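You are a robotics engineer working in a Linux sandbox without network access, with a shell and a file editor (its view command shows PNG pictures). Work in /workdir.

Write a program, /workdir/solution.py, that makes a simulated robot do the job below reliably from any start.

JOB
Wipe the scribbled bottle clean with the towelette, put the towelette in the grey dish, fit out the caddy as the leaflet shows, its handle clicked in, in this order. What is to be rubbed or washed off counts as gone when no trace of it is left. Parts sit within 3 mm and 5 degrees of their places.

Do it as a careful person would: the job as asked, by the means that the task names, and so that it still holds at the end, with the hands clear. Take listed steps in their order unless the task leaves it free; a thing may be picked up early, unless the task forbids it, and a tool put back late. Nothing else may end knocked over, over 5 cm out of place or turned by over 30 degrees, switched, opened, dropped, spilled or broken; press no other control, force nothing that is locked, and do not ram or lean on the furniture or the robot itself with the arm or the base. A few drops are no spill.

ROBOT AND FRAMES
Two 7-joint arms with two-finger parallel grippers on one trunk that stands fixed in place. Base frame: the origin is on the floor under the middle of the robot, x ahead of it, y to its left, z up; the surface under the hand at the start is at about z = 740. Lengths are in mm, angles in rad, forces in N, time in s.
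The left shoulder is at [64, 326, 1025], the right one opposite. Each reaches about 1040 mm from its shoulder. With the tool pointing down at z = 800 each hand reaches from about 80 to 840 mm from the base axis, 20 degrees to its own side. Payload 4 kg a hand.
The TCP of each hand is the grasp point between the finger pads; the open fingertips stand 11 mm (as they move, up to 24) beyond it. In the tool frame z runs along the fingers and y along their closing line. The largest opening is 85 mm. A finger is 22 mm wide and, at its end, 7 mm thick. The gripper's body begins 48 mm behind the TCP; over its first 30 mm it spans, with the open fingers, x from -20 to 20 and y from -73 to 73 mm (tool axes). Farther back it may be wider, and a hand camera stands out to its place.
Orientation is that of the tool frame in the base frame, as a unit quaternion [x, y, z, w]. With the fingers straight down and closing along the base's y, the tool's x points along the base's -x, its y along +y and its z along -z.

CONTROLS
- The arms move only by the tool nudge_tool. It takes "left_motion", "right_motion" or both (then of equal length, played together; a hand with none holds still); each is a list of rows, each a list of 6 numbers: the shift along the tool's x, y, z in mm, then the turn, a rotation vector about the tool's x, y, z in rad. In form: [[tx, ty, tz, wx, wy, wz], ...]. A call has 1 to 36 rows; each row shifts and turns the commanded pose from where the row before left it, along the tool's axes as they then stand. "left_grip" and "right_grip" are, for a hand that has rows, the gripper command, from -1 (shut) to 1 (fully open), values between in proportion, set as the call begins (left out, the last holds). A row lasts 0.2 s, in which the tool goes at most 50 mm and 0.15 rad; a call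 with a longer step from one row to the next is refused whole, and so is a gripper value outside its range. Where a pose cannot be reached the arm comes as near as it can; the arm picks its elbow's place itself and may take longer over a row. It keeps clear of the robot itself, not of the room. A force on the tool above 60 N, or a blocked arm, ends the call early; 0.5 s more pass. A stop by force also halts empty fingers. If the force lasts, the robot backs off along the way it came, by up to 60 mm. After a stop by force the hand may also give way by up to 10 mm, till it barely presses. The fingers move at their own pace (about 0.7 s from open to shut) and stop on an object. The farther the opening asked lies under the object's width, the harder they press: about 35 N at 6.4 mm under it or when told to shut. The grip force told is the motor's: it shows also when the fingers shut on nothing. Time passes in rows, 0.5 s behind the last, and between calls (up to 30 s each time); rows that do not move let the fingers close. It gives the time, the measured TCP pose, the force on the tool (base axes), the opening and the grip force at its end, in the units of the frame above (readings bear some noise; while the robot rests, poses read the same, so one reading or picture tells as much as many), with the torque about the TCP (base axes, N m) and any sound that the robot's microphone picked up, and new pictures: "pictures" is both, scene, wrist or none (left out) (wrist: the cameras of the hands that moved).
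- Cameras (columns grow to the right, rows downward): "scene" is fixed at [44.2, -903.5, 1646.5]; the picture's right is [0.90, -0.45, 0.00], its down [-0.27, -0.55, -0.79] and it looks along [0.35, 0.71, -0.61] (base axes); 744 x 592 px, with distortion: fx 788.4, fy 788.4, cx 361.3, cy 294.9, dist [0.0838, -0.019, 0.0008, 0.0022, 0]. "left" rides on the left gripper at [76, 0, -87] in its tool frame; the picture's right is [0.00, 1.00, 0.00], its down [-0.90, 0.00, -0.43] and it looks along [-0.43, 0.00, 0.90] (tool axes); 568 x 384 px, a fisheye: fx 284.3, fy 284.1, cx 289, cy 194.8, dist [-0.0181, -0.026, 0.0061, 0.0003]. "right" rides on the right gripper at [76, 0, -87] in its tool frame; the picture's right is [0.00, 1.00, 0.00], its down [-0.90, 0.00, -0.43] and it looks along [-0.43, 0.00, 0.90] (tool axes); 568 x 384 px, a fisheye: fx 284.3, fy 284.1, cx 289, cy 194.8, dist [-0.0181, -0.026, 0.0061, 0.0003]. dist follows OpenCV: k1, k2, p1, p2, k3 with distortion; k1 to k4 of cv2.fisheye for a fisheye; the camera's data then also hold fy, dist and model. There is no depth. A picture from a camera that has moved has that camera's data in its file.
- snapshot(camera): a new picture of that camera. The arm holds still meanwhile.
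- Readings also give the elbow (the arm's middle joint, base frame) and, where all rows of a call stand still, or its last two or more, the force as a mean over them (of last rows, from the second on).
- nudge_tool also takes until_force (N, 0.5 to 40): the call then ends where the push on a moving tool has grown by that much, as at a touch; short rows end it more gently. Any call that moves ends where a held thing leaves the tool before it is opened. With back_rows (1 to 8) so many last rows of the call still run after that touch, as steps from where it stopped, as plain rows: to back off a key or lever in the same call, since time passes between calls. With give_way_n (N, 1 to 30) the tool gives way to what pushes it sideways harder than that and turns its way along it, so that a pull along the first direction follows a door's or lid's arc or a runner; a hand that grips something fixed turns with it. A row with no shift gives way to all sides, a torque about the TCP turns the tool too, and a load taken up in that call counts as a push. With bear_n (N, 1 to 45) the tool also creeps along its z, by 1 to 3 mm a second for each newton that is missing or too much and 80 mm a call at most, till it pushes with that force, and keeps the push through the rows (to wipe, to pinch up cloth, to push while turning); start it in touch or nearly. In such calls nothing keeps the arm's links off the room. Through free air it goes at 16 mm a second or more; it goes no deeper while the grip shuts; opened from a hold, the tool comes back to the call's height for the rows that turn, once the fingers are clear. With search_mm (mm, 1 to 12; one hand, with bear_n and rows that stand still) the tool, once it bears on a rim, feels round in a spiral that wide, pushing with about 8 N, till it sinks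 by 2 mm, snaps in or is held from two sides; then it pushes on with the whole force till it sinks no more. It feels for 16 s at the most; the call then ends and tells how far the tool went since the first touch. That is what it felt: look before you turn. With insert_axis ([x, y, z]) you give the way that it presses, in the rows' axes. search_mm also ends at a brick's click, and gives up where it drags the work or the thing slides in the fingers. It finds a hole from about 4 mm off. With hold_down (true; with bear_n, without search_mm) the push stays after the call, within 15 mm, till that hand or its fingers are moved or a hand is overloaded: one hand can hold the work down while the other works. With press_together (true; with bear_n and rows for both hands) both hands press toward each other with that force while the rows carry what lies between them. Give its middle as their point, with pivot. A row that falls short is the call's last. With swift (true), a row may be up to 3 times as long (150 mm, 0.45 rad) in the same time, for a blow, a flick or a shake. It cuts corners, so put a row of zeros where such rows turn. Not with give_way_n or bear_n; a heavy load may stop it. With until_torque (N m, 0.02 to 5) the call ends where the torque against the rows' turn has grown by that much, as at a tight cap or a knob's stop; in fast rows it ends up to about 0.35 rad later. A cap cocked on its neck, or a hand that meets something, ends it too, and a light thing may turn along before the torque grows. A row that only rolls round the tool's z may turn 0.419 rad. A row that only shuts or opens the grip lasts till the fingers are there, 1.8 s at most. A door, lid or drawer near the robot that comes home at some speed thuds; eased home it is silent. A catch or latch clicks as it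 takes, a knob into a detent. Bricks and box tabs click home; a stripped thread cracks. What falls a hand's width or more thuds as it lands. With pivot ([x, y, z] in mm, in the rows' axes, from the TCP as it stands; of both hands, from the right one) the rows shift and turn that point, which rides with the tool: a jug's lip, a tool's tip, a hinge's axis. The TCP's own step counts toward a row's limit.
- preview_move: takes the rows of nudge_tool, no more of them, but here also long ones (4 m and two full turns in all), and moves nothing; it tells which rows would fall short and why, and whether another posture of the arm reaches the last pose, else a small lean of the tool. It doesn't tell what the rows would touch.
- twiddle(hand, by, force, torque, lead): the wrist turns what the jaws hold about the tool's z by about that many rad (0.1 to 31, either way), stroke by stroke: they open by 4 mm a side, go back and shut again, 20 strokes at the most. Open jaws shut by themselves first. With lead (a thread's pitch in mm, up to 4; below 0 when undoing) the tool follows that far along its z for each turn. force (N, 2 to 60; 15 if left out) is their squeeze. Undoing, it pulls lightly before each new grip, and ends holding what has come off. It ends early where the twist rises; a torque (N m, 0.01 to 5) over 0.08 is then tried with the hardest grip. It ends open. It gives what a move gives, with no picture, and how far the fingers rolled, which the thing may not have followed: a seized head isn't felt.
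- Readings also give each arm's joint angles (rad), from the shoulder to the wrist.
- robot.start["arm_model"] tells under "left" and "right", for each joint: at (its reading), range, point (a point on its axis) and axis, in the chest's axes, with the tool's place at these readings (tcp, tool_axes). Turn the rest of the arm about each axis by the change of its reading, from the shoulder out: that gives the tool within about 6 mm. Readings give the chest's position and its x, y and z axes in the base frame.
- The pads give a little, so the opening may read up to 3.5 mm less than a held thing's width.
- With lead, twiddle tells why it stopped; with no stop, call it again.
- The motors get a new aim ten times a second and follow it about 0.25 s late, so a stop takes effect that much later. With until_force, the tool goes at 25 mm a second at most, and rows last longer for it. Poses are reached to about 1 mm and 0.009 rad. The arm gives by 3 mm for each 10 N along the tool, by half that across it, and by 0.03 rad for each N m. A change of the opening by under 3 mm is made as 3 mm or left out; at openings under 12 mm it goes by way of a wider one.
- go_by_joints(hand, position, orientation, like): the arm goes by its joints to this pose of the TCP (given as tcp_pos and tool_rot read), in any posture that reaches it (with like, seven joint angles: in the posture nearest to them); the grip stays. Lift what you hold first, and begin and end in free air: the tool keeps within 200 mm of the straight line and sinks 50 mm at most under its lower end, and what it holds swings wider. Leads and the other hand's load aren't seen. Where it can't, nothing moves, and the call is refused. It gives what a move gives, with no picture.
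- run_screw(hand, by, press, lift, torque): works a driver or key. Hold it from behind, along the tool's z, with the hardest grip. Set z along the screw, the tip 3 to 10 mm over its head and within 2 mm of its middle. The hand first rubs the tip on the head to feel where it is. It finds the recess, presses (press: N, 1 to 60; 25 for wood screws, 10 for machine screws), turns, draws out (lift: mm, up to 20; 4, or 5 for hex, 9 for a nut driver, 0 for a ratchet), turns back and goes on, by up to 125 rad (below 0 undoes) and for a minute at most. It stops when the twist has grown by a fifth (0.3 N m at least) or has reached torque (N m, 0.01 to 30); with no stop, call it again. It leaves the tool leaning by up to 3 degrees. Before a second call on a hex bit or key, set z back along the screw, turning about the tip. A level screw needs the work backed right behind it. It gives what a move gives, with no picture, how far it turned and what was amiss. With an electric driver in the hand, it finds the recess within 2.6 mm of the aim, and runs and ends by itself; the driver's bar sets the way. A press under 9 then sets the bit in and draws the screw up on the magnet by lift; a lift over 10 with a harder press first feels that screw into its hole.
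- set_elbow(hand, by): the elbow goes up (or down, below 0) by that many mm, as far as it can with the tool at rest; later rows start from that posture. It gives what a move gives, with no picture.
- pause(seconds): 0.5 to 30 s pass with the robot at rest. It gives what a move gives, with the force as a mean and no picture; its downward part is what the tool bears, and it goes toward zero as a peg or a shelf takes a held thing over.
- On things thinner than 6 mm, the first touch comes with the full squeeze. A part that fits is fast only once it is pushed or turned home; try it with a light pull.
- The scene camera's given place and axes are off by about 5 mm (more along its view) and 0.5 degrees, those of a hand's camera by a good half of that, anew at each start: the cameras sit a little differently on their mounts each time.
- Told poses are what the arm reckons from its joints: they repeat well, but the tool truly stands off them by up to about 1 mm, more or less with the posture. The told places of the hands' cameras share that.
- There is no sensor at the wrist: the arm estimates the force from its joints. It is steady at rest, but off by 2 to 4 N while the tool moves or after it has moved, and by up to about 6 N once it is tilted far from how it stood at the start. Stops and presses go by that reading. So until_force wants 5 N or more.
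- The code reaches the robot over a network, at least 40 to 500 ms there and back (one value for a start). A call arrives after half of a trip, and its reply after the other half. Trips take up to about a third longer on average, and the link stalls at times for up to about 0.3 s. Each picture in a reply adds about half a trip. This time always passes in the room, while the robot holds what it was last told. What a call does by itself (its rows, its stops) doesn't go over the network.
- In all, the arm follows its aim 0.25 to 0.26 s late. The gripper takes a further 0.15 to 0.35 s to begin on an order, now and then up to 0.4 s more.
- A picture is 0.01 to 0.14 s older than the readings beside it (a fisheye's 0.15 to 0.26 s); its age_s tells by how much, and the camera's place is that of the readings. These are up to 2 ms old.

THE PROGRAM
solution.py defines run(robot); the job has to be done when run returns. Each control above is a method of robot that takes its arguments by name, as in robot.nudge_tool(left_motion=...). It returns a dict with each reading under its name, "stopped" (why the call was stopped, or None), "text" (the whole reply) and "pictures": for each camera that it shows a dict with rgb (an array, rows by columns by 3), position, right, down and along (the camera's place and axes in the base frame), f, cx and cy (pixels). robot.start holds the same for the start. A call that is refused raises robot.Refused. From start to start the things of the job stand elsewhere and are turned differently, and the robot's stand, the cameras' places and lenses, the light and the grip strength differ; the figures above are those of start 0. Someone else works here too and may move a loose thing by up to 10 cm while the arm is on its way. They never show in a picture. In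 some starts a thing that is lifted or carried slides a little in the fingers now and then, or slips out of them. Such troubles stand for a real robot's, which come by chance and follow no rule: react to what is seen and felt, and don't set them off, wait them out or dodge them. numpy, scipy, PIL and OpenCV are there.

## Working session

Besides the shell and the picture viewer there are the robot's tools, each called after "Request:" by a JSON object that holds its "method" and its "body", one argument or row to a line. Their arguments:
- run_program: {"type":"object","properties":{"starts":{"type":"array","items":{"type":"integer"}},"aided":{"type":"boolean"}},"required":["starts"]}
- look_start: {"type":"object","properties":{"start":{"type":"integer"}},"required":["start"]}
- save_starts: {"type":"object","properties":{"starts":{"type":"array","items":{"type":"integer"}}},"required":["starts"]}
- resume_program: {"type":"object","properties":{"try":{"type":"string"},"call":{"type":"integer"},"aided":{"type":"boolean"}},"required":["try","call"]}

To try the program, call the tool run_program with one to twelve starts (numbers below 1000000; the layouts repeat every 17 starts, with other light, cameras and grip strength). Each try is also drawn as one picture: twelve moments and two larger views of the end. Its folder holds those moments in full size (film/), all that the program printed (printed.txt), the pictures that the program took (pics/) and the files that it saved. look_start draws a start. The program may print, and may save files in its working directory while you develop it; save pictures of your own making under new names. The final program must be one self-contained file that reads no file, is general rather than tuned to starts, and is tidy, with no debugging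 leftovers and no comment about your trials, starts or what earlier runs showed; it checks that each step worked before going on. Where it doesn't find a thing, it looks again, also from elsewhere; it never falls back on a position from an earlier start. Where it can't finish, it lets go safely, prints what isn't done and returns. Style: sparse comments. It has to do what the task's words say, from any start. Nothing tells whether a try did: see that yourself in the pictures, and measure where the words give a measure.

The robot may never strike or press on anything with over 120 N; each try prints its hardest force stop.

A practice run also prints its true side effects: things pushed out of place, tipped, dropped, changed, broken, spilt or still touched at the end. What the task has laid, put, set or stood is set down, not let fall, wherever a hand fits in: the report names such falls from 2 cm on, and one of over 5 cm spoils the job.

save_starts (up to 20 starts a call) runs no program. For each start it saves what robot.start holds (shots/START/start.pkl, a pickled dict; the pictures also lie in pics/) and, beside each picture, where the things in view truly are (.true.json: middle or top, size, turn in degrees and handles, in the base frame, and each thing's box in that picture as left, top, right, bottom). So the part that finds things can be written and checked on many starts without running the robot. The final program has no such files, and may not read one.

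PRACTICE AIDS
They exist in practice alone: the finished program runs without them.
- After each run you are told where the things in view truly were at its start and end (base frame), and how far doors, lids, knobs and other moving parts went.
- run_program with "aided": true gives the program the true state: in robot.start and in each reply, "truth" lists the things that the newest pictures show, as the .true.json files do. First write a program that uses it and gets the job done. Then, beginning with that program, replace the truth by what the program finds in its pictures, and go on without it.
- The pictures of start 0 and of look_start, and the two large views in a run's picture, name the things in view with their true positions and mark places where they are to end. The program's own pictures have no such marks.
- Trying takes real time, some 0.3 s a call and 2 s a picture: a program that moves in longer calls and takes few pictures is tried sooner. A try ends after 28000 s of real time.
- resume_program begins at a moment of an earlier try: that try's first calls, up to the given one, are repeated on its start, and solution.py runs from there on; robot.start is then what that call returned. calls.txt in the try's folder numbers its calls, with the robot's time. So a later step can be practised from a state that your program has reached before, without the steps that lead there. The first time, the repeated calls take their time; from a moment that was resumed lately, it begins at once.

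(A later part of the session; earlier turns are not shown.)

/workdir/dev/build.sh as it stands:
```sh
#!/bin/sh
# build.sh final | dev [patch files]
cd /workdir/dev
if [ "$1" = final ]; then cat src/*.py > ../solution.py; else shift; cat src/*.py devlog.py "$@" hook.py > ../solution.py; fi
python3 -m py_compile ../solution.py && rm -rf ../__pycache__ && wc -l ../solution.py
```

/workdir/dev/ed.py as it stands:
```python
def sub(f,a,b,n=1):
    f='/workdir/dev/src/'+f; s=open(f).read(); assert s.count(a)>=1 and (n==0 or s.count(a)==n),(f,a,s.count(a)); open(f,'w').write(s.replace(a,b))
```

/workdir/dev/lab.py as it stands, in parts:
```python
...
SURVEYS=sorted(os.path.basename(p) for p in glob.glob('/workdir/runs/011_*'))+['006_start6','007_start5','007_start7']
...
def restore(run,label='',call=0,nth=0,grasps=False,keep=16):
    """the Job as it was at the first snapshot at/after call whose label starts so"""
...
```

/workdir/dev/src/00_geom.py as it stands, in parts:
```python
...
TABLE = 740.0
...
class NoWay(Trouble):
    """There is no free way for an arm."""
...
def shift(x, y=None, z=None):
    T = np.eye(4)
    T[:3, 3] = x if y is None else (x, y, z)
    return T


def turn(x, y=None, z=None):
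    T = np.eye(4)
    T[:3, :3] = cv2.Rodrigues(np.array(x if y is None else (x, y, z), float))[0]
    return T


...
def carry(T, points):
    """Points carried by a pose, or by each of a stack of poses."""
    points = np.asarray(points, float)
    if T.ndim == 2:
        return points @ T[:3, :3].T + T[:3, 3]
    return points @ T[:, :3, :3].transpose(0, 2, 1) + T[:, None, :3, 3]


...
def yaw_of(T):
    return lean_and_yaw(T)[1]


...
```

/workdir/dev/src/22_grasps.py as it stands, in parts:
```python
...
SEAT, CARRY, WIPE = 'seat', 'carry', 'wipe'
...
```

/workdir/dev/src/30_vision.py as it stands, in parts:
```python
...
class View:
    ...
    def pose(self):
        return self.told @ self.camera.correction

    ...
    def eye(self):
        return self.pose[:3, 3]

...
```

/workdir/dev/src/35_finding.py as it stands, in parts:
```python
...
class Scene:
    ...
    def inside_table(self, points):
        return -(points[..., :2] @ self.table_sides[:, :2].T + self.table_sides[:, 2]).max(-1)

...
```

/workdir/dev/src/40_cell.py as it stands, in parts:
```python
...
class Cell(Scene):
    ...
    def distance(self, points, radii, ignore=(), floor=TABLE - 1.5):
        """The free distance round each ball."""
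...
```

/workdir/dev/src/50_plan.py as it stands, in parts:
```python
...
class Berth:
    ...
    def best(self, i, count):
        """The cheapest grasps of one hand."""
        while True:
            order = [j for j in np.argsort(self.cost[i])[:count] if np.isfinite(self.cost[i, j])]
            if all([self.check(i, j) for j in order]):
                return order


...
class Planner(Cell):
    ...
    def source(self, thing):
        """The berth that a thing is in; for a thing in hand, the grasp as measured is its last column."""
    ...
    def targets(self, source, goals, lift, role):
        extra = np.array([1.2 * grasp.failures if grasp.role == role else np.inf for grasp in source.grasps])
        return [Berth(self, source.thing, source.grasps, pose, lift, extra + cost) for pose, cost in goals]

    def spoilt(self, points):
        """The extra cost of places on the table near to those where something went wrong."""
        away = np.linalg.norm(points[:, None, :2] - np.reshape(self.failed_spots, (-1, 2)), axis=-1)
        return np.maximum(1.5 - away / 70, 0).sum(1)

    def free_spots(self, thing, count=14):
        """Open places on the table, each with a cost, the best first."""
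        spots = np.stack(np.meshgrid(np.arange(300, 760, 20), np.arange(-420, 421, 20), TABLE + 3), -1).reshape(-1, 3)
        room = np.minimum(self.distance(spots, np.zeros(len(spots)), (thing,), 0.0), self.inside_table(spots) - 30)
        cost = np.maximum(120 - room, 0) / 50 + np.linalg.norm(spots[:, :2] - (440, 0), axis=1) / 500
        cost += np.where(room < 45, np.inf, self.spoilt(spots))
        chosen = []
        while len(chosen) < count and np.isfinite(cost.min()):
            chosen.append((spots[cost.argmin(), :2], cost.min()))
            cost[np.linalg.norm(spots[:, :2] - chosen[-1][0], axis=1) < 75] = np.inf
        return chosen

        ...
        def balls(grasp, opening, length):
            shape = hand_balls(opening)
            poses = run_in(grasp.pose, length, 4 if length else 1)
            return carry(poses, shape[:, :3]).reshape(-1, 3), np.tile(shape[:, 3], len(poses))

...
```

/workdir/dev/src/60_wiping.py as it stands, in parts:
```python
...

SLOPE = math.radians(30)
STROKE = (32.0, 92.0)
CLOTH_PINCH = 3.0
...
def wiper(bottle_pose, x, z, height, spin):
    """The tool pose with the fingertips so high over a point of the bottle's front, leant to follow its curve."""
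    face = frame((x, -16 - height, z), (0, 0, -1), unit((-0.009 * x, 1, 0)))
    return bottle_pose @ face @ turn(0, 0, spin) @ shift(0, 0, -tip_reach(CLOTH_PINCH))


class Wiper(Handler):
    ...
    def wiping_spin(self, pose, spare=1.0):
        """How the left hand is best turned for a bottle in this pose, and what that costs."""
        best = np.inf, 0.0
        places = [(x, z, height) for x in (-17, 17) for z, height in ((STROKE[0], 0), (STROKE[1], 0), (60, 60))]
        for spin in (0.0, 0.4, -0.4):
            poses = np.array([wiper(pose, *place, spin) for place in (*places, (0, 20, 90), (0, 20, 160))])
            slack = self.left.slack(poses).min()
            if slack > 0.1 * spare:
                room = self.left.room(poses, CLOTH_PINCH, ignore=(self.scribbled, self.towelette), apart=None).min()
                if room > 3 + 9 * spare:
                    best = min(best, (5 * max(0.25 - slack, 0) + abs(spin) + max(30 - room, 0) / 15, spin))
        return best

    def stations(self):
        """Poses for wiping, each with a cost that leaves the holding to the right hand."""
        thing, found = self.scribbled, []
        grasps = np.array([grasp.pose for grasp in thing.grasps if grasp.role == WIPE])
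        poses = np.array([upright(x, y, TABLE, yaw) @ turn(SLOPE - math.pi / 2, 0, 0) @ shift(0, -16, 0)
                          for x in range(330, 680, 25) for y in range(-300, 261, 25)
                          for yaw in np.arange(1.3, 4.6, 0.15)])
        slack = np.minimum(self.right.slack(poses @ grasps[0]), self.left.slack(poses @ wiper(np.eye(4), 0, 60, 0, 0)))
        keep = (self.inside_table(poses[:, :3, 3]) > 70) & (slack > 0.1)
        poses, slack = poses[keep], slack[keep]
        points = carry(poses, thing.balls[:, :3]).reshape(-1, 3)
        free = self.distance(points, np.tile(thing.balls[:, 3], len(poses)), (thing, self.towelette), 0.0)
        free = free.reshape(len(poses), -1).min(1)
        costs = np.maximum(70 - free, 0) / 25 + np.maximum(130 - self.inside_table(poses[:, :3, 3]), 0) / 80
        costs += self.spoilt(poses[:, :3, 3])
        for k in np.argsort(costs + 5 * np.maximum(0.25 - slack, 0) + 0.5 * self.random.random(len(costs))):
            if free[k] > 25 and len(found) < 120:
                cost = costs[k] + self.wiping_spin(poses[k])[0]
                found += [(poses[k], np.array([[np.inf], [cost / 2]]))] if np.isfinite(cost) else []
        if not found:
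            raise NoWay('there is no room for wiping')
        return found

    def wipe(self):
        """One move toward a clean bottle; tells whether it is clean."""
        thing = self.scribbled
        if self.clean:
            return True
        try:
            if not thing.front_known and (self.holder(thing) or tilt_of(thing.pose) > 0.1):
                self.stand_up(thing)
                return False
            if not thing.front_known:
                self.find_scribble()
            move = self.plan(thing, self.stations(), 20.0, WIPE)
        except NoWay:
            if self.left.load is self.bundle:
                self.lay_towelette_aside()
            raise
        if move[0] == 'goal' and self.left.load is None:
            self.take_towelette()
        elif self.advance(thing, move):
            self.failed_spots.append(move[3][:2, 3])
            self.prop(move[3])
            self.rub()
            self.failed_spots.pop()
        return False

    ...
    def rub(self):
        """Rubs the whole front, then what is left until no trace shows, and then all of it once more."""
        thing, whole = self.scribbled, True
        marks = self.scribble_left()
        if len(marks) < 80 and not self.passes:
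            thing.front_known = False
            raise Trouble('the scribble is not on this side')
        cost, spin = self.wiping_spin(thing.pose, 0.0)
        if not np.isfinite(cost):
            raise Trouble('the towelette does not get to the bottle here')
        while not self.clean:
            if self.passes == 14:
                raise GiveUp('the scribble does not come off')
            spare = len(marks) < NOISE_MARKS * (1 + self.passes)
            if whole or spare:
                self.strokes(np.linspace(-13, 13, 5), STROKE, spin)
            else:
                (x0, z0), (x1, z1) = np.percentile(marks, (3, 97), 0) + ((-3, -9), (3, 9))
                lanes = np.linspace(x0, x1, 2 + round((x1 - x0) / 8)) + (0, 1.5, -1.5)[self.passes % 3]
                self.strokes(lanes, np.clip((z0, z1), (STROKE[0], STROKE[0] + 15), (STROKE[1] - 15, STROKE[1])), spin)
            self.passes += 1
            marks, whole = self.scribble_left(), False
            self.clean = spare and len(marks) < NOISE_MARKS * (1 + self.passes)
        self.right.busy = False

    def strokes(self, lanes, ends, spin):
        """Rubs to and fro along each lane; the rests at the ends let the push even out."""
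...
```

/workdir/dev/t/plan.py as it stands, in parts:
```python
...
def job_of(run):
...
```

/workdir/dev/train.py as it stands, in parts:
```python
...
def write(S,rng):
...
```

```bash
cd /workdir/dev; cat > t/st.py <<'E'
import sys; sys.path.insert(0,'/workdir/dev'); sys.path.insert(0,'/workdir/dev/t')
from plan import *
for run in sys.argv[1:] or SURVEYS+['018_start100','018_start101']:
    J=job_of(run) if run[:3]!='018' else restore(run,'plan cond',grasps=True,keep=1); t=J.scribbled; t0=time.time()
    try: st=J.stations()
    except NoWay: print(run,'NONE'); continue
    src=J.source(t); goals=J.targets(src,st,20.,WIPE); res=[]
    for g in goals:
        b=g.best(1,1)
        if b: res.append((round(g.cost[1,b[0]],2),g.pose[:2,3].round().tolist(),round(yaw_of(g.pose),1),round(float(J.wiping_spin(g.pose)[0]),1)))
    print(run,len(st),len(res),*sorted(res)[:2],round(time.time()-t0))
E
python3 t/st.py | sed 's/np.float64//g'
```

```text
011_start17 118 1 ((2.41), [654.0, -42.0], -3.0, 1.2) 2
011_start18 4 4 ((1.88), [507.0, 83.0], 2.9, 0.6) ((1.98), [507.0, 108.0], 2.9, 0.4) 0
011_start19 9 8 ((1.55), [507.0, -217.0], 2.9, 1.6) ((1.79), [504.0, 258.0], -3.0, 0.7) 1
011_start20 91 3 ((1.55), [527.0, -293.0], -2.7, 1.8) ((4.23), [463.0, 228.0], 1.9, 1.5) 2
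011_start21 74 59 ((0.49), [580.0, 158.0], 3.1, 0.2) ((0.59), [580.0, 133.0], 3.1, 0.3) 2
011_start25 24 22 ((1.26), [507.0, 83.0], 2.9, 0.6) ((1.41), [507.0, 108.0], 2.9, 0.6) 1
011_start26 38 5 ((2.04), [480.0, 208.0], 3.1, 0.6) ((2.11), [482.0, 108.0], 2.9, 1.4) 1
011_start27 21 17 ((1.47), [552.0, -268.0], -2.7, 1.7) ((1.53), [602.0, -218.0], -2.7, 1.6) 1
011_start28 27 15 ((1.38), [507.0, 108.0], 2.9, 0.4) ((1.39), [482.0, 108.0], 2.9, 0.7) 1
011_start29 42 11 ((1.52), [532.0, -92.0], 2.9, 1.0) ((1.58), [532.0, -67.0], 2.9, 0.9) 1
011_start30 42 6 ((2.24), [480.0, 233.0], 3.1, 1.4) ((2.32), [480.0, 208.0], 3.1, 1.6) 1
011_start31 24 0 1
006_start6 99 0 2
007_start5 81 0 1
007_start7 120 2 ((1.36), [552.0, -268.0], -2.7, 1.1) ((1.57), [577.0, -243.0], -2.7, 1.8) 2
018_start100 109 0 2
018_start101 28 2 ((2.2), [482.0, 133.0], 2.9, 0.5) ((3.38), [482.0, 108.0], 2.9, 1.1) 1
```

```bash
cd /workdir/dev; python3 - <<'E'
from ed import sub
sub('60_wiping.py','SLOPE = math.radians(30)\n','SLOPES = np.radians((30, 38, 46))\n')
old=open('src/60_wiping.py').read()
a=old.index('    def stations(self):'); b=old.index('    def wipe(self):')
new='''    def stations(self):
        """Poses for wiping, each with a cost that leaves the holding to the right hand."""
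        thing, found = self.scribbled, []
        ignore = thing, self.towelette
        leant = np.array([turn(0, 0, yaw) @ turn(slope - math.pi / 2, 0, 0) @ shift(0, -16, 0)
                          for slope in SLOPES for yaw in np.arange(1.6, 4.4, 0.15)])
        poses = np.concatenate([shift(*spot, TABLE) @ leant for spot, _ in self.free_spots(thing, 400, 25, 30, ignore)])
        poses = poses[self.left.slack(poses @ wiper(np.eye(4), 0, 60, 0, 0)) > 0.1]
        holding = np.full(len(poses), np.inf)
        for grasp in [grasp for grasp in thing.grasps if grasp.role == WIPE]:
            slack = self.right.slack(poses @ grasp.pose)
            for part in np.array_split(np.flatnonzero(slack > 0.08), 8):
                room = self.right.room(poses[part] @ grasp.pose, grasp.opening, ignore=ignore, apart=None)
                cost = 5 * np.maximum(0.25 - slack[part], 0) + np.maximum(16 - room, 0) / 10 + grasp.cost / 2
                holding[part] = np.minimum(holding[part], np.where(room > 6, cost, np.inf))
        poses, holding = poses[np.isfinite(holding)], holding[np.isfinite(holding)]
        points = carry(poses, thing.balls[:, :3]).reshape(-1, 3)
        free = self.distance(points, np.tile(thing.balls[:, 3], len(poses)), ignore, 0.0)
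        free = free.reshape(-1, len(thing.balls)).min(1)
        costs = np.maximum(70 - free, 0) / 25 + np.maximum(130 - self.inside_table(poses[:, :3, 3]), 0) / 80
        costs += self.spoilt(poses[:, :3, 3]) + 4 * (poses[:, 2, 2] - 0.5)
        for k in np.argsort(holding + costs / 2):
            if free[k] > 22 and len(found) < 60:
                cost = costs[k] + self.wiping_spin(poses[k])[0]
                found += [(poses[k], np.array([[np.inf], [cost / 2]]))] if np.isfinite(cost) else []
        if not found:
            raise NoWay('there is no room for wiping')
        return found

'''
open('src/60_wiping.py','w').write(old[:a]+new+old[b:])
sub('50_plan.py','''    def free_spots(self, thing, count=14):''','''    def free_spots(self, thing, count=14, spacing=75, least=45, ignore=()):''')
sub('50_plan.py','''np.zeros(len(spots)), (thing,), 0.0), self.inside_table(spots) - 30)''','''np.zeros(len(spots)), (thing, *ignore), 0.0),
                          self.inside_table(spots) - 30)''')
sub('50_plan.py','np.where(room < 45,','np.where(room < least,')
sub('50_plan.py','axis=1) < 75] = np.inf','axis=1) < spacing] = np.inf')
sub('60_wiping.py','for x in (-17, 17) for z','for x in (-15, 15) for z')
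sub('60_wiping.py','''                lanes = np.linspace(x0, x1, 2 + round((x1 - x0) / 8)) + (0, 1.5, -1.5)[self.passes % 3]
                self.strokes(lanes, np.clip(''','''                lanes = np.linspace(x0, x1, 2 + round((x1 - x0) / 8)) + (0, 1.5, -1.5)[self.passes % 3]
                self.strokes(np.clip(lanes, -15, 15), np.clip(''')
E
sed -i 's/round(yaw_of(g.pose),1),/round(yaw_of(g.pose),1),round(math.degrees(math.asin(g.pose[2,2]))),/' t/st.py; python3 t/st.py | sed 's/np.float64//g'
```

```text
011_start17 28 27 ((1.97), [420.0, 251.0], 3.1, 46, 0.2) ((2.03), [400.0, 231.0], 3.1, 46, 0.6) 3
011_start18 60 60 ((1.53), [480.0, 71.0], 3.1, 46, 0.0) ((1.56), [460.0, 51.0], 3.1, 46, 0.1) 2
011_start19 60 57 ((1.09), [479.0, 191.0], -3.0, 46, 0.0) ((1.21), [459.0, 211.0], -3.0, 46, 0.0) 3
011_start20 60 54 ((1.25), [423.0, -291.0], 2.8, 38, 0.7) ((1.34), [463.0, -252.0], 2.8, 30, 0.6) 3
011_start21 60 60 ((0.41), [580.0, 168.0], 3.1, 30, 0.0) ((0.53), [560.0, 148.0], 3.1, 30, 0.2) 2
011_start25 60 60 ((0.94), [479.0, 270.0], -3.0, 38, 0.0) ((1.0), [499.0, 250.0], -3.0, 38, 0.0) 2
011_start26 60 58 ((0.98), [459.0, 171.0], -3.0, 46, 0.0) ((1.03), [459.0, 131.0], -3.0, 46, 0.2) 2
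011_start27 60 59 ((1.14), [479.0, 111.0], -3.0, 46, 0.2) ((1.24), [499.0, 131.0], -3.0, 46, 0.0) 2
011_start28 60 60 ((0.93), [479.0, 111.0], -3.0, 46, 0.2) ((1.03), [480.0, 111.0], 3.1, 46, 0.0) 2
011_start29 60 57 ((1.19), [522.0, -92.0], 2.9, 30, 0.7) ((1.21), [459.0, 191.0], -3.0, 46, 0.0) 2
011_start30 60 56 ((1.13), [439.0, 270.0], -3.0, 38, 0.1) ((1.14), [459.0, 251.0], -3.0, 46, 0.0) 2
011_start31 14 12 ((1.94), [440.0, 131.0], 3.1, 46, 0.0) ((2.06), [420.0, 91.0], 3.1, 46, 0.2) 2
006_start6 33 28 ((1.87), [420.0, 151.0], 3.1, 46, 0.4) ((1.91), [420.0, 150.0], 3.1, 38, 0.5) 1
007_start5 24 22 ((2.08), [400.0, 251.0], 3.1, 46, 0.2) ((2.24), [700.0, 148.0], 3.1, 30, 2.1) 2
007_start7 51 48 ((1.27), [577.0, -253.0], -2.7, 30, 1.1) ((1.34), [557.0, -273.0], -2.7, 30, 1.0) 4
018_start100 43 36 ((1.73), [420.0, 231.0], 3.1, 46, 0.0) ((2.01), [442.0, 251.0], 2.9, 46, 0.0) 2
018_start101 34 33 ((1.53), [440.0, 111.0], 3.1, 46, 0.0) ((1.53), [459.0, 131.0], -3.0, 46, 0.6) 2
```

```bash
cd /workdir/dev; ./build.sh dev
```

```text
2986 ../solution.py
```

Request:
{"method": "run_program", "body": {
  "starts": [112,113,114,115,116,117,118,119,120,121,122,123],
  "aided": true
}}

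```text
start 112: the program ran to its end; ended at 924 s after 416 calls; force stops 0; side effects: none; picture: runs/019_start112/film.png
truly, at the start (base frame, mm): towelette middle [503.0, 19.0, 745.0], its own corners [[444.0, 92.0, 740.0], [437.0, -37.0, 741.0], [561.0, -49.0, 742.0], [569.0, 87.0, 740.0]], 92% lying open; scribbled bottle middle [511.0, -325.0, 806.0], turned -63.0 degrees; grey dish top [513.0, 290.0, 743.0], turned -90.0 degrees; toiletry caddy middle [666.0, -8.0, 775.0], turned -87.0 degrees; long divider middle [724.0, 336.0, 783.0], turned -95.0 degrees; short divider middle [645.0, 343.0, 783.0], turned -95.0 degrees; short divider middle [685.0, 339.0, 783.0], turned -95.0 degrees; bath foam bottle middle [811.0, -458.0, 803.0], turned 61.0 degrees; hair oil bottle middle [450.0, -198.0, 804.0], turned -71.0 degrees; talc shaker middle [817.0, -53.0, 797.0], turned -98.0 degrees; hand cream tube middle [782.0, -350.0, 800.0], turned 73.0 degrees; deodorant stick middle [823.0, -255.0, 796.0], turned -136.0 degrees; carrying handle middle [764.0, 332.0, 815.0], turned -95.0 degrees; grey dish middle [513.0, 290.0, 751.0], turned -90.0 degrees
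truly, at the end (base frame, mm): towelette middle [515.0, 294.0, 753.0], its own corners [[568.0, 266.0, 744.0], [558.0, 360.0, 745.0], [443.0, 316.0, 747.0], [481.0, 223.0, 759.0]], 56% lying open; scribbled bottle middle [700.0, 67.0, 810.0], turned -86.0 degrees; grey dish top [513.0, 292.0, 743.0], turned -89.0 degrees; toiletry caddy middle [668.0, -10.0, 775.0], turned -87.0 degrees; long divider middle [668.0, -10.0, 782.0], turned -87.0 degrees; short divider middle [666.0, 28.0, 782.0], turned 3.0 degrees; short divider middle [669.0, -47.0, 782.0], turned -177.0 degrees; bath foam bottle middle [706.0, -85.0, 807.0], turned 92.0 degrees; hair oil bottle middle [704.0, -9.0, 808.0], turned -86.0 degrees; talc shaker middle [637.0, -88.0, 801.0], turned -160.0 degrees; hand cream tube middle [629.0, 65.0, 804.0], turned 92.0 degrees; deodorant stick middle [633.0, -11.0, 800.0], turned -87.0 degrees; carrying handle middle [668.0, -10.0, 862.0], turned -87.0 degrees; grey dish middle [513.0, 292.0, 751.0], turned -89.0 degrees; rack post middle [618.0, 682.0, 795.0], turned 90.0 degrees; rack post middle [676.0, 682.0, 795.0], turned 90.0 degrees
real 2288 cpu 38 [414] let_go 
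 [414] recover

start 113: the program ran to its end; ended at 735 s after 314 calls; force stops 0; side effects: none; picture: runs/019_start113/film.png
truly, at the start (base frame, mm): towelette middle [453.0, 19.0, 745.0], its own corners [[394.0, 92.0, 740.0], [387.0, -37.0, 741.0], [511.0, -49.0, 742.0], [519.0, 87.0, 740.0]], 92% lying open; scribbled bottle middle [596.0, -279.0, 806.0], turned -50.0 degrees; grey dish top [463.0, 290.0, 743.0], turned -90.0 degrees; toiletry caddy middle [641.0, -90.0, 775.0], turned -96.0 degrees; long divider middle [675.0, 311.0, 783.0], turned -99.0 degrees; short divider middle [596.0, 324.0, 783.0], turned -99.0 degrees; short divider middle [635.0, 318.0, 783.0], turned -99.0 degrees; bath foam bottle middle [542.0, -381.0, 803.0], turned 122.0 degrees; hair oil bottle middle [776.0, -59.0, 804.0], turned -54.0 degrees; talc shaker middle [797.0, -314.0, 797.0], turned 23.0 degrees; hand cream tube middle [482.0, -235.0, 800.0], turned -21.0 degrees; deodorant stick middle [816.0, -433.0, 796.0], turned 143.0 degrees; carrying handle middle [714.0, 305.0, 815.0], turned -99.0 degrees; grey dish middle [463.0, 290.0, 751.0], turned -90.0 degrees; divider stand middle [655.0, 315.0, 752.0], turned -99.0 degrees
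truly, at the end (base frame, mm): towelette middle [465.0, 295.0, 752.0], its own corners [[500.0, 269.0, 766.0], [516.0, 351.0, 744.0], [395.0, 331.0, 746.0], [422.0, 229.0, 757.0]], 59% lying open; scribbled bottle middle [688.0, -19.0, 810.0], turned -97.0 degrees; grey dish top [463.0, 290.0, 743.0], turned -90.0 degrees; toiletry caddy middle [644.0, -90.0, 775.0], turned -97.0 degrees; long divider middle [644.0, -90.0, 782.0], turned -97.0 degrees; short divider middle [648.0, -52.0, 782.0], turned -7.0 degrees; short divider middle [640.0, -128.0, 782.0], turned -7.0 degrees; bath foam bottle middle [669.0, -171.0, 807.0], turned -96.0 degrees; hair oil bottle middle [679.0, -94.0, 808.0], turned -96.0 degrees; talc shaker middle [600.0, -161.0, 801.0], turned -49.0 degrees; hand cream tube middle [617.0, -10.0, 804.0], turned 84.0 degrees; deodorant stick middle [609.0, -86.0, 800.0], turned -97.0 degrees; carrying handle middle [644.0, -90.0, 862.0], turned -97.0 degrees; grey dish middle [463.0, 290.0, 751.0], turned -90.0 degrees; rack post middle [568.0, 682.0, 795.0], turned 90.0 degrees; corner cap middle [510.0, 682.0, 764.0], turned 90.0 degrees
real 2170 cpu 29 [312] let_go 
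 [312] recover

start 114: the program ran to its end; ended at 724 s after 335 calls; force stops 0; side effects: none; picture: runs/019_start114/film.png
truly, at the start (base frame, mm): towelette middle [453.0, 119.0, 745.0], its own corners [[394.0, 192.0, 740.0], [387.0, 63.0, 741.0], [511.0, 51.0, 742.0], [519.0, 187.0, 740.0]], 92% lying open; scribbled bottle middle [451.0, -81.0, 806.0], turned 139.0 degrees; grey dish top [463.0, 390.0, 743.0], turned -90.0 degrees; toiletry caddy middle [619.0, 92.0, 775.0], turned 85.0 degrees; long divider middle [691.0, 441.0, 783.0], turned -103.0 degrees; short divider middle [613.0, 459.0, 783.0], turned -103.0 degrees; short divider middle [652.0, 450.0, 783.0], turned -103.0 degrees; bath foam bottle middle [402.0, -266.0, 803.0], turned -54.0 degrees; hair oil bottle middle [753.0, 78.0, 804.0], turned -80.0 degrees; talc shaker middle [622.0, -337.0, 797.0], turned 150.0 degrees; hand cream tube middle [607.0, -206.0, 800.0], turned 123.0 degrees; deodorant stick middle [477.0, -324.0, 796.0], turned 18.0 degrees; carrying handle middle [730.0, 432.0, 815.0], turned -103.0 degrees; grey dish middle [463.0, 390.0, 751.0], turned -90.0 degrees; divider stand middle [672.0, 445.0, 752.0], turned -103.0 degrees
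truly, at the end (base frame, mm): towelette middle [483.0, 397.0, 752.0], its own corners [[452.0, 349.0, 745.0], [525.0, 388.0, 746.0], [529.0, 447.0, 744.0], [421.0, 442.0, 754.0]], 57% lying open; scribbled bottle middle [661.0, 166.0, 810.0], turned -94.0 degrees; grey dish top [463.0, 390.0, 743.0], turned -90.0 degrees; toiletry caddy middle [620.0, 92.0, 775.0], turned 85.0 degrees; long divider middle [620.0, 92.0, 782.0], turned -95.0 degrees; short divider middle [623.0, 130.0, 782.0], turned -5.0 degrees; short divider middle [617.0, 54.0, 782.0], turned -5.0 degrees; bath foam bottle middle [649.0, 13.0, 807.0], turned -94.0 degrees; hair oil bottle middle [655.0, 88.0, 808.0], turned -93.0 degrees; talc shaker middle [579.0, 19.0, 801.0], turned -45.0 degrees; hand cream tube middle [590.0, 170.0, 804.0], turned 85.0 degrees; deodorant stick middle [585.0, 94.0, 800.0], turned -94.0 degrees; carrying handle middle [620.0, 92.0, 862.0], turned -95.0 degrees; grey dish middle [463.0, 390.0, 751.0], turned -90.0 degrees; soap saucer middle [496.0, -630.0, 751.0], turned -86.0 degrees; orange miniature middle [637.0, -620.0, 779.0], turned -90.0 degrees
real 1945 cpu 31 [333] let_go 
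 [333] recover

start 115: the program ran to its end; ended at 858 s after 404 calls; force stops 0; side effects: none; picture: runs/019_start115/film.png
truly, at the start (base frame, mm): towelette middle [453.0, 169.0, 745.0], its own corners [[394.0, 242.0, 740.0], [387.0, 113.0, 741.0], [511.0, 101.0, 742.0], [519.0, 237.0, 740.0]], 92% lying open; scribbled bottle middle [658.0, -122.0, 806.0], turned -61.0 degrees; grey dish top [463.0, 440.0, 743.0], turned -90.0 degrees; toiletry caddy middle [625.0, 184.0, 775.0], turned -95.0 degrees; long divider middle [689.0, 496.0, 783.0], turned -78.0 degrees; short divider middle [611.0, 479.0, 783.0], turned -78.0 degrees; short divider middle [650.0, 488.0, 783.0], turned -78.0 degrees; bath foam bottle middle [572.0, -73.0, 803.0], turned -60.0 degrees; hair oil bottle middle [604.0, -251.0, 804.0], turned -140.0 degrees; talc shaker middle [680.0, -20.0, 797.0], turned 158.0 degrees; hand cream tube middle [497.0, -284.0, 800.0], turned -27.0 degrees; deodorant stick middle [459.0, -94.0, 796.0], turned 41.0 degrees; carrying handle middle [728.0, 505.0, 815.0], turned -78.0 degrees; grey dish middle [463.0, 440.0, 751.0], turned -90.0 degrees; divider stand middle [670.0, 492.0, 752.0], turned -78.0 degrees
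truly, at the end (base frame, mm): towelette middle [479.0, 445.0, 753.0], its own corners [[471.0, 400.0, 759.0], [526.0, 412.0, 744.0], [520.0, 488.0, 745.0], [417.0, 492.0, 754.0]], 52% lying open; scribbled bottle middle [668.0, 258.0, 810.0], turned -94.0 degrees; grey dish top [463.0, 440.0, 743.0], turned -90.0 degrees; toiletry caddy middle [627.0, 185.0, 775.0], turned -95.0 degrees; long divider middle [627.0, 186.0, 782.0], turned -95.0 degrees; short divider middle [630.0, 223.0, 782.0], turned -5.0 degrees; short divider middle [624.0, 148.0, 782.0], turned -5.0 degrees; bath foam bottle middle [655.0, 106.0, 807.0], turned 85.0 degrees; hair oil bottle middle [662.0, 181.0, 808.0], turned -94.0 degrees; talc shaker middle [586.0, 113.0, 801.0], turned 109.0 degrees; hand cream tube middle [597.0, 263.0, 804.0], turned 86.0 degrees; deodorant stick middle [593.0, 189.0, 800.0], turned -94.0 degrees; carrying handle middle [627.0, 185.0, 862.0], turned -95.0 degrees; grey dish middle [463.0, 440.0, 751.0], turned -90.0 degrees; soap saucer middle [496.0, -580.0, 751.0], turned -86.0 degrees; orange miniature middle [637.0, -570.0, 779.0], turned -90.0 degrees
real 2592 cpu 41 [402] let_go 
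 [402] recover

start 116: the program ran to its end; ended at 626 s after 315 calls; force stops 0; side effects: none; picture: runs/019_start116/film.png
truly, at the start (base frame, mm): towelette middle [403.0, 19.0, 745.0], its own corners [[344.0, 92.0, 740.0], [337.0, -37.0, 741.0], [461.0, -49.0, 742.0], [469.0, 87.0, 740.0]], 92% lying open; scribbled bottle middle [458.0, -294.0, 806.0], turned -157.0 degrees; grey dish top [413.0, 290.0, 743.0], turned -90.0 degrees; toiletry caddy middle [576.0, -30.0, 775.0], turned -92.0 degrees; long divider middle [677.0, 329.0, 783.0], turned -99.0 degrees; short divider middle [598.0, 342.0, 783.0], turned -99.0 degrees; short divider middle [637.0, 335.0, 783.0], turned -99.0 degrees; bath foam bottle middle [452.0, -122.0, 803.0], turned 114.0 degrees; hair oil bottle middle [721.0, 96.0, 804.0], turned -148.0 degrees; talc shaker middle [473.0, -443.0, 797.0], turned -45.0 degrees; hand cream tube middle [700.0, -321.0, 800.0], turned 176.0 degrees; deodorant stick middle [554.0, -284.0, 796.0], turned -43.0 degrees; carrying handle middle [716.0, 323.0, 815.0], turned -99.0 degrees; grey dish middle [413.0, 290.0, 751.0], turned -90.0 degrees; divider stand middle [657.0, 332.0, 752.0], turned -99.0 degrees
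truly, at the end (base frame, mm): towelette middle [413.0, 285.0, 754.0], its own corners [[389.0, 303.0, 754.0], [357.0, 233.0, 744.0], [477.0, 254.0, 744.0], [428.0, 316.0, 791.0]], 43% lying open; scribbled bottle middle [617.0, 44.0, 810.0], turned -93.0 degrees; grey dish top [413.0, 290.0, 743.0], turned -90.0 degrees; toiletry caddy middle [579.0, -31.0, 775.0], turned -93.0 degrees; long divider middle [579.0, -30.0, 782.0], turned -93.0 degrees; short divider middle [581.0, 8.0, 782.0], turned -3.0 degrees; short divider middle [578.0, -68.0, 782.0], turned -3.0 degrees; bath foam bottle middle [611.0, -108.0, 807.0], turned 86.0 degrees; hair oil bottle middle [614.0, -32.0, 808.0], turned -93.0 degrees; talc shaker middle [542.0, -106.0, 801.0], turned -128.0 degrees; hand cream tube middle [547.0, 47.0, 804.0], turned 86.0 degrees; deodorant stick middle [544.0, -30.0, 800.0], turned -92.0 degrees; carrying handle middle [579.0, -31.0, 862.0], turned -93.0 degrees; rack post middle [518.0, 682.0, 795.0], turned 90.0 degrees; grey dish middle [413.0, 290.0, 751.0], turned -90.0 degrees; corner cap middle [460.0, 682.0, 764.0], turned 90.0 degrees
real 1861 cpu 30 [313] let_go 
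 [313] recover

start 117: the program ran to its end; ended at 847 s after 386 calls; force stops 0; side effects: none; picture: runs/019_start117/film.png
truly, at the start (base frame, mm): towelette middle [403.0, 119.0, 745.0], its own corners [[344.0, 192.0, 740.0], [337.0, 63.0, 741.0], [461.0, 51.0, 742.0], [469.0, 187.0, 740.0]], 92% lying open; scribbled bottle middle [585.0, -148.0, 806.0], turned 61.0 degrees; grey dish top [413.0, 390.0, 743.0], turned -90.0 degrees; toiletry caddy middle [570.0, 87.0, 775.0], turned -82.0 degrees; long divider middle [660.0, 416.0, 783.0], turned -107.0 degrees; short divider middle [583.0, 439.0, 783.0], turned -107.0 degrees; short divider middle [622.0, 428.0, 783.0], turned -107.0 degrees; bath foam bottle middle [487.0, -171.0, 803.0], turned 79.0 degrees; hair oil bottle middle [598.0, -238.0, 804.0], turned 65.0 degrees; talc shaker middle [396.0, -280.0, 797.0], turned -64.0 degrees; hand cream tube middle [365.0, -167.0, 800.0], turned 71.0 degrees; deodorant stick middle [413.0, -44.0, 796.0], turned 102.0 degrees; carrying handle middle [698.0, 405.0, 815.0], turned -107.0 degrees; grey dish middle [413.0, 390.0, 751.0], turned -90.0 degrees; divider stand middle [641.0, 422.0, 752.0], turned -107.0 degrees
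truly, at the end (base frame, mm): towelette middle [411.0, 394.0, 752.0], its own corners [[373.0, 362.0, 771.0], [440.0, 352.0, 749.0], [482.0, 430.0, 749.0], [344.0, 440.0, 759.0]], 60% lying open; scribbled bottle middle [596.0, 166.0, 810.0], turned -82.0 degrees; grey dish top [413.0, 390.0, 743.0], turned -90.0 degrees; toiletry caddy middle [571.0, 87.0, 775.0], turned -82.0 degrees; long divider middle [571.0, 87.0, 782.0], turned -82.0 degrees; short divider middle [566.0, 124.0, 782.0], turned 8.0 degrees; short divider middle [576.0, 49.0, 782.0], turned 8.0 degrees; bath foam bottle middle [618.0, 15.0, 807.0], turned -82.0 degrees; hair oil bottle middle [606.0, 91.0, 808.0], turned -83.0 degrees; talc shaker middle [546.0, 6.0, 801.0], turned -18.0 degrees; hand cream tube middle [525.0, 158.0, 804.0], turned -84.0 degrees; deodorant stick middle [536.0, 81.0, 800.0], turned -82.0 degrees; carrying handle middle [571.0, 87.0, 862.0], turned -82.0 degrees; grey dish middle [413.0, 390.0, 751.0], turned -90.0 degrees; soap saucer middle [446.0, -630.0, 751.0], turned -86.0 degrees; orange miniature middle [587.0, -620.0, 779.0], turned -90.0 degrees
real 2289 cpu 36 [384] let_go 
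 [384] recover

start 118: the program ran to its end; ended at 788 s after 370 calls; force stops 0; side effects: none; picture: runs/019_start118/film.png
truly, at the start (base frame, mm): towelette middle [403.0, 19.0, 745.0], its own corners [[344.0, 92.0, 740.0], [337.0, -37.0, 741.0], [461.0, -49.0, 742.0], [469.0, 87.0, 740.0]], 92% lying open; scribbled bottle middle [405.0, -305.0, 806.0], turned 35.0 degrees; grey dish top [413.0, 290.0, 743.0], turned -90.0 degrees; toiletry caddy middle [601.0, 6.0, 775.0], turned 64.0 degrees; long divider middle [602.0, 339.0, 783.0], turned -92.0 degrees; short divider middle [522.0, 342.0, 783.0], turned -92.0 degrees; short divider middle [562.0, 340.0, 783.0], turned -92.0 degrees; bath foam bottle middle [493.0, -196.0, 803.0], turned -70.0 degrees; hair oil bottle middle [688.0, -250.0, 804.0], turned -34.0 degrees; talc shaker middle [528.0, -377.0, 797.0], turned -122.0 degrees; hand cream tube middle [385.0, -390.0, 800.0], turned -65.0 degrees; deodorant stick middle [775.0, -407.0, 796.0], turned -70.0 degrees; carrying handle middle [642.0, 338.0, 815.0], turned -92.0 degrees; grey dish middle [413.0, 290.0, 751.0], turned -90.0 degrees; divider stand middle [582.0, 340.0, 752.0], turned -92.0 degrees
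truly, at the end (base frame, mm): towelette middle [424.0, 289.0, 752.0], its own corners [[473.0, 238.0, 757.0], [477.0, 337.0, 745.0], [356.0, 310.0, 744.0], [391.0, 225.0, 761.0]], 55% lying open; scribbled bottle middle [667.0, 58.0, 810.0], turned -116.0 degrees; grey dish top [413.0, 290.0, 743.0], turned -90.0 degrees; toiletry caddy middle [601.0, 6.0, 775.0], turned 64.0 degrees; long divider middle [601.0, 7.0, 782.0], turned -116.0 degrees; short divider middle [618.0, 41.0, 782.0], turned -26.0 degrees; short divider middle [585.0, -28.0, 782.0], turned -26.0 degrees; bath foam bottle middle [599.0, -78.0, 807.0], turned 65.0 degrees; hair oil bottle middle [632.0, -10.0, 808.0], turned -116.0 degrees; talc shaker middle [537.0, -47.0, 801.0], turned 27.0 degrees; hand cream tube middle [604.0, 90.0, 804.0], turned -116.0 degrees; deodorant stick middle [569.0, 22.0, 800.0], turned 64.0 degrees; carrying handle middle [601.0, 6.0, 862.0], turned -116.0 degrees; grey dish middle [413.0, 290.0, 751.0], turned -90.0 degrees; divider stand middle [582.0, 340.0, 752.0], turned -92.0 degrees; corner cap middle [460.0, 682.0, 764.0], turned 90.0 degrees
real 2236 cpu 34 [367] let_go 
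 [367] recover

start 119: the program ran to its end; ended at 709 s after 337 calls; force stops 0; side effects: none; picture: runs/019_start119/film.png
truly, at the start (base frame, mm): towelette middle [353.0, 119.0, 745.0], its own corners [[294.0, 192.0, 740.0], [287.0, 63.0, 741.0], [411.0, 51.0, 742.0], [419.0, 187.0, 740.0]], 92% lying open; scribbled bottle middle [676.0, 154.0, 806.0], turned -114.0 degrees; grey dish top [363.0, 390.0, 743.0], turned -90.0 degrees; toiletry caddy middle [552.0, 113.0, 775.0], turned -87.0 degrees; long divider middle [600.0, 414.0, 783.0], turned -82.0 degrees; short divider middle [521.0, 402.0, 783.0], turned -82.0 degrees; short divider middle [561.0, 408.0, 783.0], turned -82.0 degrees; bath foam bottle middle [361.0, -162.0, 803.0], turned 156.0 degrees; hair oil bottle middle [583.0, -137.0, 804.0], turned 59.0 degrees; talc shaker middle [360.0, 5.0, 797.0], turned 10.0 degrees; hand cream tube middle [515.0, -319.0, 800.0], turned 124.0 degrees; deodorant stick middle [333.0, -277.0, 796.0], turned 79.0 degrees; carrying handle middle [640.0, 419.0, 815.0], turned -82.0 degrees; grey dish middle [363.0, 390.0, 751.0], turned -90.0 degrees; divider stand middle [580.0, 411.0, 752.0], turned -82.0 degrees
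truly, at the end (base frame, mm): towelette middle [377.0, 398.0, 752.0], its own corners [[353.0, 368.0, 765.0], [427.0, 390.0, 753.0], [408.0, 457.0, 744.0], [306.0, 425.0, 751.0]], 49% lying open; scribbled bottle middle [584.0, 190.0, 810.0], turned -88.0 degrees; grey dish top [363.0, 390.0, 743.0], turned -90.0 degrees; toiletry caddy middle [553.0, 112.0, 775.0], turned -88.0 degrees; long divider middle [553.0, 112.0, 782.0], turned -88.0 degrees; short divider middle [552.0, 150.0, 782.0], turned 2.0 degrees; short divider middle [554.0, 75.0, 782.0], turned 2.0 degrees; bath foam bottle middle [591.0, 38.0, 807.0], turned -88.0 degrees; hair oil bottle middle [587.0, 113.0, 808.0], turned -86.0 degrees; talc shaker middle [519.0, 35.0, 801.0], turned -129.0 degrees; hand cream tube middle [515.0, 187.0, 804.0], turned 92.0 degrees; deodorant stick middle [518.0, 109.0, 800.0], turned 92.0 degrees; carrying handle middle [553.0, 112.0, 862.0], turned -88.0 degrees; grey dish middle [363.0, 390.0, 751.0], turned -90.0 degrees; orange miniature middle [537.0, -620.0, 779.0], turned -90.0 degrees; divider stand middle [580.0, 411.0, 752.0], turned -82.0 degrees
real 1977 cpu 39 [335] let_go 
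 [335] recover

start 120: the program ran to its end; ended at 875 s after 354 calls; force stops 0; side effects: none; picture: runs/019_start120/film.png
truly, at the start (base frame, mm): towelette middle [453.0, -31.0, 745.0], its own corners [[394.0, 42.0, 740.0], [387.0, -87.0, 741.0], [511.0, -99.0, 742.0], [519.0, 37.0, 740.0]], 92% lying open; scribbled bottle middle [683.0, -266.0, 806.0], turned -81.0 degrees; grey dish top [463.0, 240.0, 743.0], turned -90.0 degrees; toiletry caddy middle [632.0, -86.0, 775.0], turned 92.0 degrees; long divider middle [729.0, 291.0, 783.0], turned -87.0 degrees; short divider middle [649.0, 288.0, 783.0], turned -87.0 degrees; short divider middle [689.0, 289.0, 783.0], turned -87.0 degrees; bath foam bottle middle [481.0, -308.0, 803.0], turned 176.0 degrees; hair oil bottle middle [529.0, -436.0, 804.0], turned -5.0 degrees; talc shaker middle [568.0, -288.0, 797.0], turned -157.0 degrees; hand cream tube middle [755.0, -272.0, 800.0], turned -102.0 degrees; deodorant stick middle [598.0, -412.0, 796.0], turned -81.0 degrees; carrying handle middle [769.0, 293.0, 815.0], turned -87.0 degrees; grey dish middle [463.0, 240.0, 751.0], turned -90.0 degrees; divider stand middle [709.0, 290.0, 752.0], turned -87.0 degrees
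truly, at the end (base frame, mm): towelette middle [472.0, 238.0, 753.0], its own corners [[415.0, 203.0, 746.0], [484.0, 186.0, 745.0], [472.0, 280.0, 751.0], [459.0, 272.0, 755.0]], 37% lying open; scribbled bottle middle [666.0, -12.0, 810.0], turned -88.0 degrees; grey dish top [463.0, 240.0, 743.0], turned -90.0 degrees; toiletry caddy middle [631.0, -88.0, 775.0], turned 91.0 degrees; long divider middle [631.0, -88.0, 782.0], turned -89.0 degrees; short divider middle [631.0, -50.0, 782.0], turned 1.0 degrees; short divider middle [632.0, -126.0, 782.0], turned -179.0 degrees; bath foam bottle middle [668.0, -166.0, 807.0], turned 90.0 degrees; hair oil bottle middle [668.0, -87.0, 808.0], turned -89.0 degrees; talc shaker middle [597.0, -164.0, 801.0], turned -135.0 degrees; hand cream tube middle [595.0, -11.0, 804.0], turned 92.0 degrees; deodorant stick middle [596.0, -88.0, 800.0], turned -91.0 degrees; carrying handle middle [631.0, -88.0, 862.0], turned -89.0 degrees; rack post middle [568.0, 632.0, 795.0], turned 90.0 degrees; corner cap middle [510.0, 632.0, 764.0], turned 90.0 degrees; rack post middle [626.0, 632.0, 795.0], turned 90.0 degrees
real 2486 cpu 35 [352] let_go 
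 [352] recover

start 121: the program ran to its end; ended at 1046 s after 442 calls; force stops 0; side effects: none; picture: runs/019_start121/film.png
truly, at the start (base frame, mm): towelette middle [503.0, 119.0, 745.0], its own corners [[444.0, 192.0, 740.0], [437.0, 63.0, 741.0], [561.0, 51.0, 742.0], [569.0, 187.0, 740.0]], 92% lying open; scribbled bottle middle [451.0, -115.0, 806.0], turned -25.0 degrees; grey dish top [513.0, 390.0, 743.0], turned -90.0 degrees; toiletry caddy middle [661.0, 93.0, 775.0], turned -84.0 degrees; long divider middle [734.0, 441.0, 783.0], turned -81.0 degrees; short divider middle [656.0, 427.0, 783.0], turned -81.0 degrees; short divider middle [695.0, 434.0, 783.0], turned -81.0 degrees; bath foam bottle middle [608.0, -145.0, 803.0], turned -140.0 degrees; hair oil bottle middle [476.0, -14.0, 804.0], turned -84.0 degrees; talc shaker middle [751.0, -164.0, 797.0], turned -62.0 degrees; hand cream tube middle [716.0, -89.0, 800.0], turned 22.0 degrees; deodorant stick middle [605.0, -340.0, 796.0], turned -56.0 degrees; carrying handle middle [774.0, 447.0, 815.0], turned -81.0 degrees; grey dish middle [513.0, 390.0, 751.0], turned -90.0 degrees; divider stand middle [715.0, 437.0, 752.0], turned -81.0 degrees
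truly, at the end (base frame, mm): towelette middle [519.0, 392.0, 753.0], its own corners [[555.0, 333.0, 749.0], [568.0, 454.0, 744.0], [446.0, 430.0, 745.0], [494.0, 320.0, 765.0]], 58% lying open; scribbled bottle middle [690.0, 172.0, 810.0], turned 95.0 degrees; toiletry caddy middle [662.0, 93.0, 775.0], turned -84.0 degrees; long divider middle [662.0, 93.0, 782.0], turned -84.0 degrees; short divider middle [658.0, 131.0, 782.0], turned 6.0 degrees; short divider middle [666.0, 55.0, 782.0], turned 6.0 degrees; bath foam bottle middle [703.0, 21.0, 807.0], turned 96.0 degrees; hair oil bottle middle [697.0, 95.0, 808.0], turned -84.0 degrees; talc shaker middle [635.0, 14.0, 801.0], turned -57.0 degrees; hand cream tube middle [619.0, 164.0, 804.0], turned -85.0 degrees; deodorant stick middle [627.0, 88.0, 800.0], turned -81.0 degrees; carrying handle middle [662.0, 93.0, 862.0], turned -84.0 degrees; grey dish middle [513.0, 390.0, 751.0], turned -90.0 degrees; soap saucer middle [546.0, -630.0, 751.0], turned -86.0 degrees; guest soap middle [478.0, -715.0, 753.0], turned -98.0 degrees; orange miniature middle [687.0, -620.0, 779.0], turned -90.0 degrees
real 3231 cpu 48 [440] let_go 
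 [440] recover

start 122: the program ran to its end; ended at 880 s after 433 calls; force stops 0; side effects: none; picture: runs/019_start122/film.png
truly, at the start (base frame, mm): towelette middle [403.0, 119.0, 745.0], its own corners [[344.0, 192.0, 740.0], [337.0, 63.0, 741.0], [461.0, 51.0, 742.0], [469.0, 187.0, 740.0]], 92% lying open; scribbled bottle middle [406.0, -214.0, 806.0], turned 111.0 degrees; grey dish top [413.0, 390.0, 743.0], turned -90.0 degrees; toiletry caddy middle [579.0, 87.0, 775.0], turned 91.0 degrees; long divider middle [678.0, 415.0, 783.0], turned -101.0 degrees; short divider middle [599.0, 430.0, 783.0], turned -101.0 degrees; short divider middle [638.0, 422.0, 783.0], turned -101.0 degrees; bath foam bottle middle [714.0, -71.0, 803.0], turned 42.0 degrees; hair oil bottle middle [406.0, -61.0, 804.0], turned -62.0 degrees; talc shaker middle [676.0, -181.0, 797.0], turned 7.0 degrees; hand cream tube middle [592.0, -156.0, 800.0], turned -85.0 degrees; deodorant stick middle [532.0, -89.0, 796.0], turned 13.0 degrees; carrying handle middle [717.0, 407.0, 815.0], turned -101.0 degrees; corner cap middle [460.0, 782.0, 764.0], turned 90.0 degrees; grey dish middle [413.0, 390.0, 751.0], turned -90.0 degrees; corner cap middle [460.0, 834.0, 764.0], turned 90.0 degrees
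truly, at the end (base frame, mm): towelette middle [413.0, 420.0, 756.0], its own corners [[427.0, 427.0, 752.0], [442.0, 419.0, 744.0], [344.0, 426.0, 744.0], [403.0, 373.0, 760.0]], 29% lying open; scribbled bottle middle [615.0, 163.0, 810.0], turned 91.0 degrees; grey dish top [413.0, 390.0, 743.0], turned -90.0 degrees; toiletry caddy middle [581.0, 87.0, 775.0], turned 90.0 degrees; long divider middle [581.0, 87.0, 782.0], turned -90.0 degrees; short divider middle [580.0, 125.0, 782.0], turned 0.0 degrees; short divider middle [581.0, 49.0, 782.0], turned 0.0 degrees; bath foam bottle middle [618.0, 11.0, 807.0], turned 91.0 degrees; hair oil bottle middle [615.0, 86.0, 808.0], turned -90.0 degrees; talc shaker middle [546.0, 11.0, 801.0], turned 43.0 degrees; hand cream tube middle [545.0, 162.0, 804.0], turned -91.0 degrees; deodorant stick middle [545.0, 86.0, 800.0], turned 91.0 degrees; carrying handle middle [581.0, 87.0, 862.0], turned -90.0 degrees; grey dish middle [413.0, 390.0, 751.0], turned -90.0 degrees; soap saucer middle [446.0, -630.0, 751.0], turned -86.0 degrees; orange miniature middle [587.0, -620.0, 779.0], turned -90.0 degrees
real 2466 cpu 53 [431] let_go 
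 [431] recover

start 123: the program ran to its end; ended at 811 s after 381 calls; force stops 0; side effects: none; picture: runs/019_start123/film.png
truly, at the start (base frame, mm): towelette middle [503.0, 69.0, 745.0], its own corners [[444.0, 142.0, 740.0], [437.0, 13.0, 741.0], [561.0, 1.0, 742.0], [569.0, 137.0, 740.0]], 92% lying open; scribbled bottle middle [581.0, -408.0, 806.0], turned 141.0 degrees; grey dish top [513.0, 340.0, 743.0], turned -90.0 degrees; toiletry caddy middle [587.0, -141.0, 775.0], turned -173.0 degrees; long divider middle [770.0, 391.0, 783.0], turned -73.0 degrees; short divider middle [693.0, 368.0, 783.0], turned -73.0 degrees; short divider middle [732.0, 379.0, 783.0], turned -73.0 degrees; bath foam bottle middle [470.0, -327.0, 803.0], turned -7.0 degrees; hair oil bottle middle [691.0, 48.0, 804.0], turned -99.0 degrees; talc shaker middle [759.0, 142.0, 797.0], turned -92.0 degrees; hand cream tube middle [833.0, 73.0, 800.0], turned -38.0 degrees; deodorant stick middle [546.0, -281.0, 796.0], turned 14.0 degrees; carrying handle middle [808.0, 403.0, 815.0], turned -73.0 degrees; grey dish middle [513.0, 340.0, 751.0], turned -90.0 degrees
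truly, at the end (base frame, mm): towelette middle [511.0, 345.0, 756.0], its own corners [[546.0, 305.0, 777.0], [552.0, 407.0, 744.0], [444.0, 367.0, 746.0], [501.0, 328.0, 782.0]], 43% lying open; scribbled bottle middle [669.0, -168.0, 810.0], turned -172.0 degrees; grey dish top [513.0, 340.0, 743.0], turned -90.0 degrees; toiletry caddy middle [589.0, -142.0, 775.0], turned -173.0 degrees; long divider middle [589.0, -142.0, 782.0], turned -173.0 degrees; short divider middle [627.0, -138.0, 782.0], turned -83.0 degrees; short divider middle [551.0, -146.0, 782.0], turned -83.0 degrees; bath foam bottle middle [517.0, -185.0, 807.0], turned 6.0 degrees; hair oil bottle middle [593.0, -176.0, 808.0], turned -173.0 degrees; talc shaker middle [510.0, -115.0, 801.0], turned 126.0 degrees; hand cream tube middle [661.0, -98.0, 804.0], turned 7.0 degrees; deodorant stick middle [585.0, -106.0, 800.0], turned 6.0 degrees; carrying handle middle [589.0, -142.0, 862.0], turned -173.0 degrees; grey dish middle [513.0, 340.0, 751.0], turned -90.0 degrees; soap saucer middle [546.0, -680.0, 751.0], turned -86.0 degrees; corner cap middle [560.0, 732.0, 764.0], turned 90.0 degrees
real 2236 cpu 39 [379] let_go 
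 [379] recover
```

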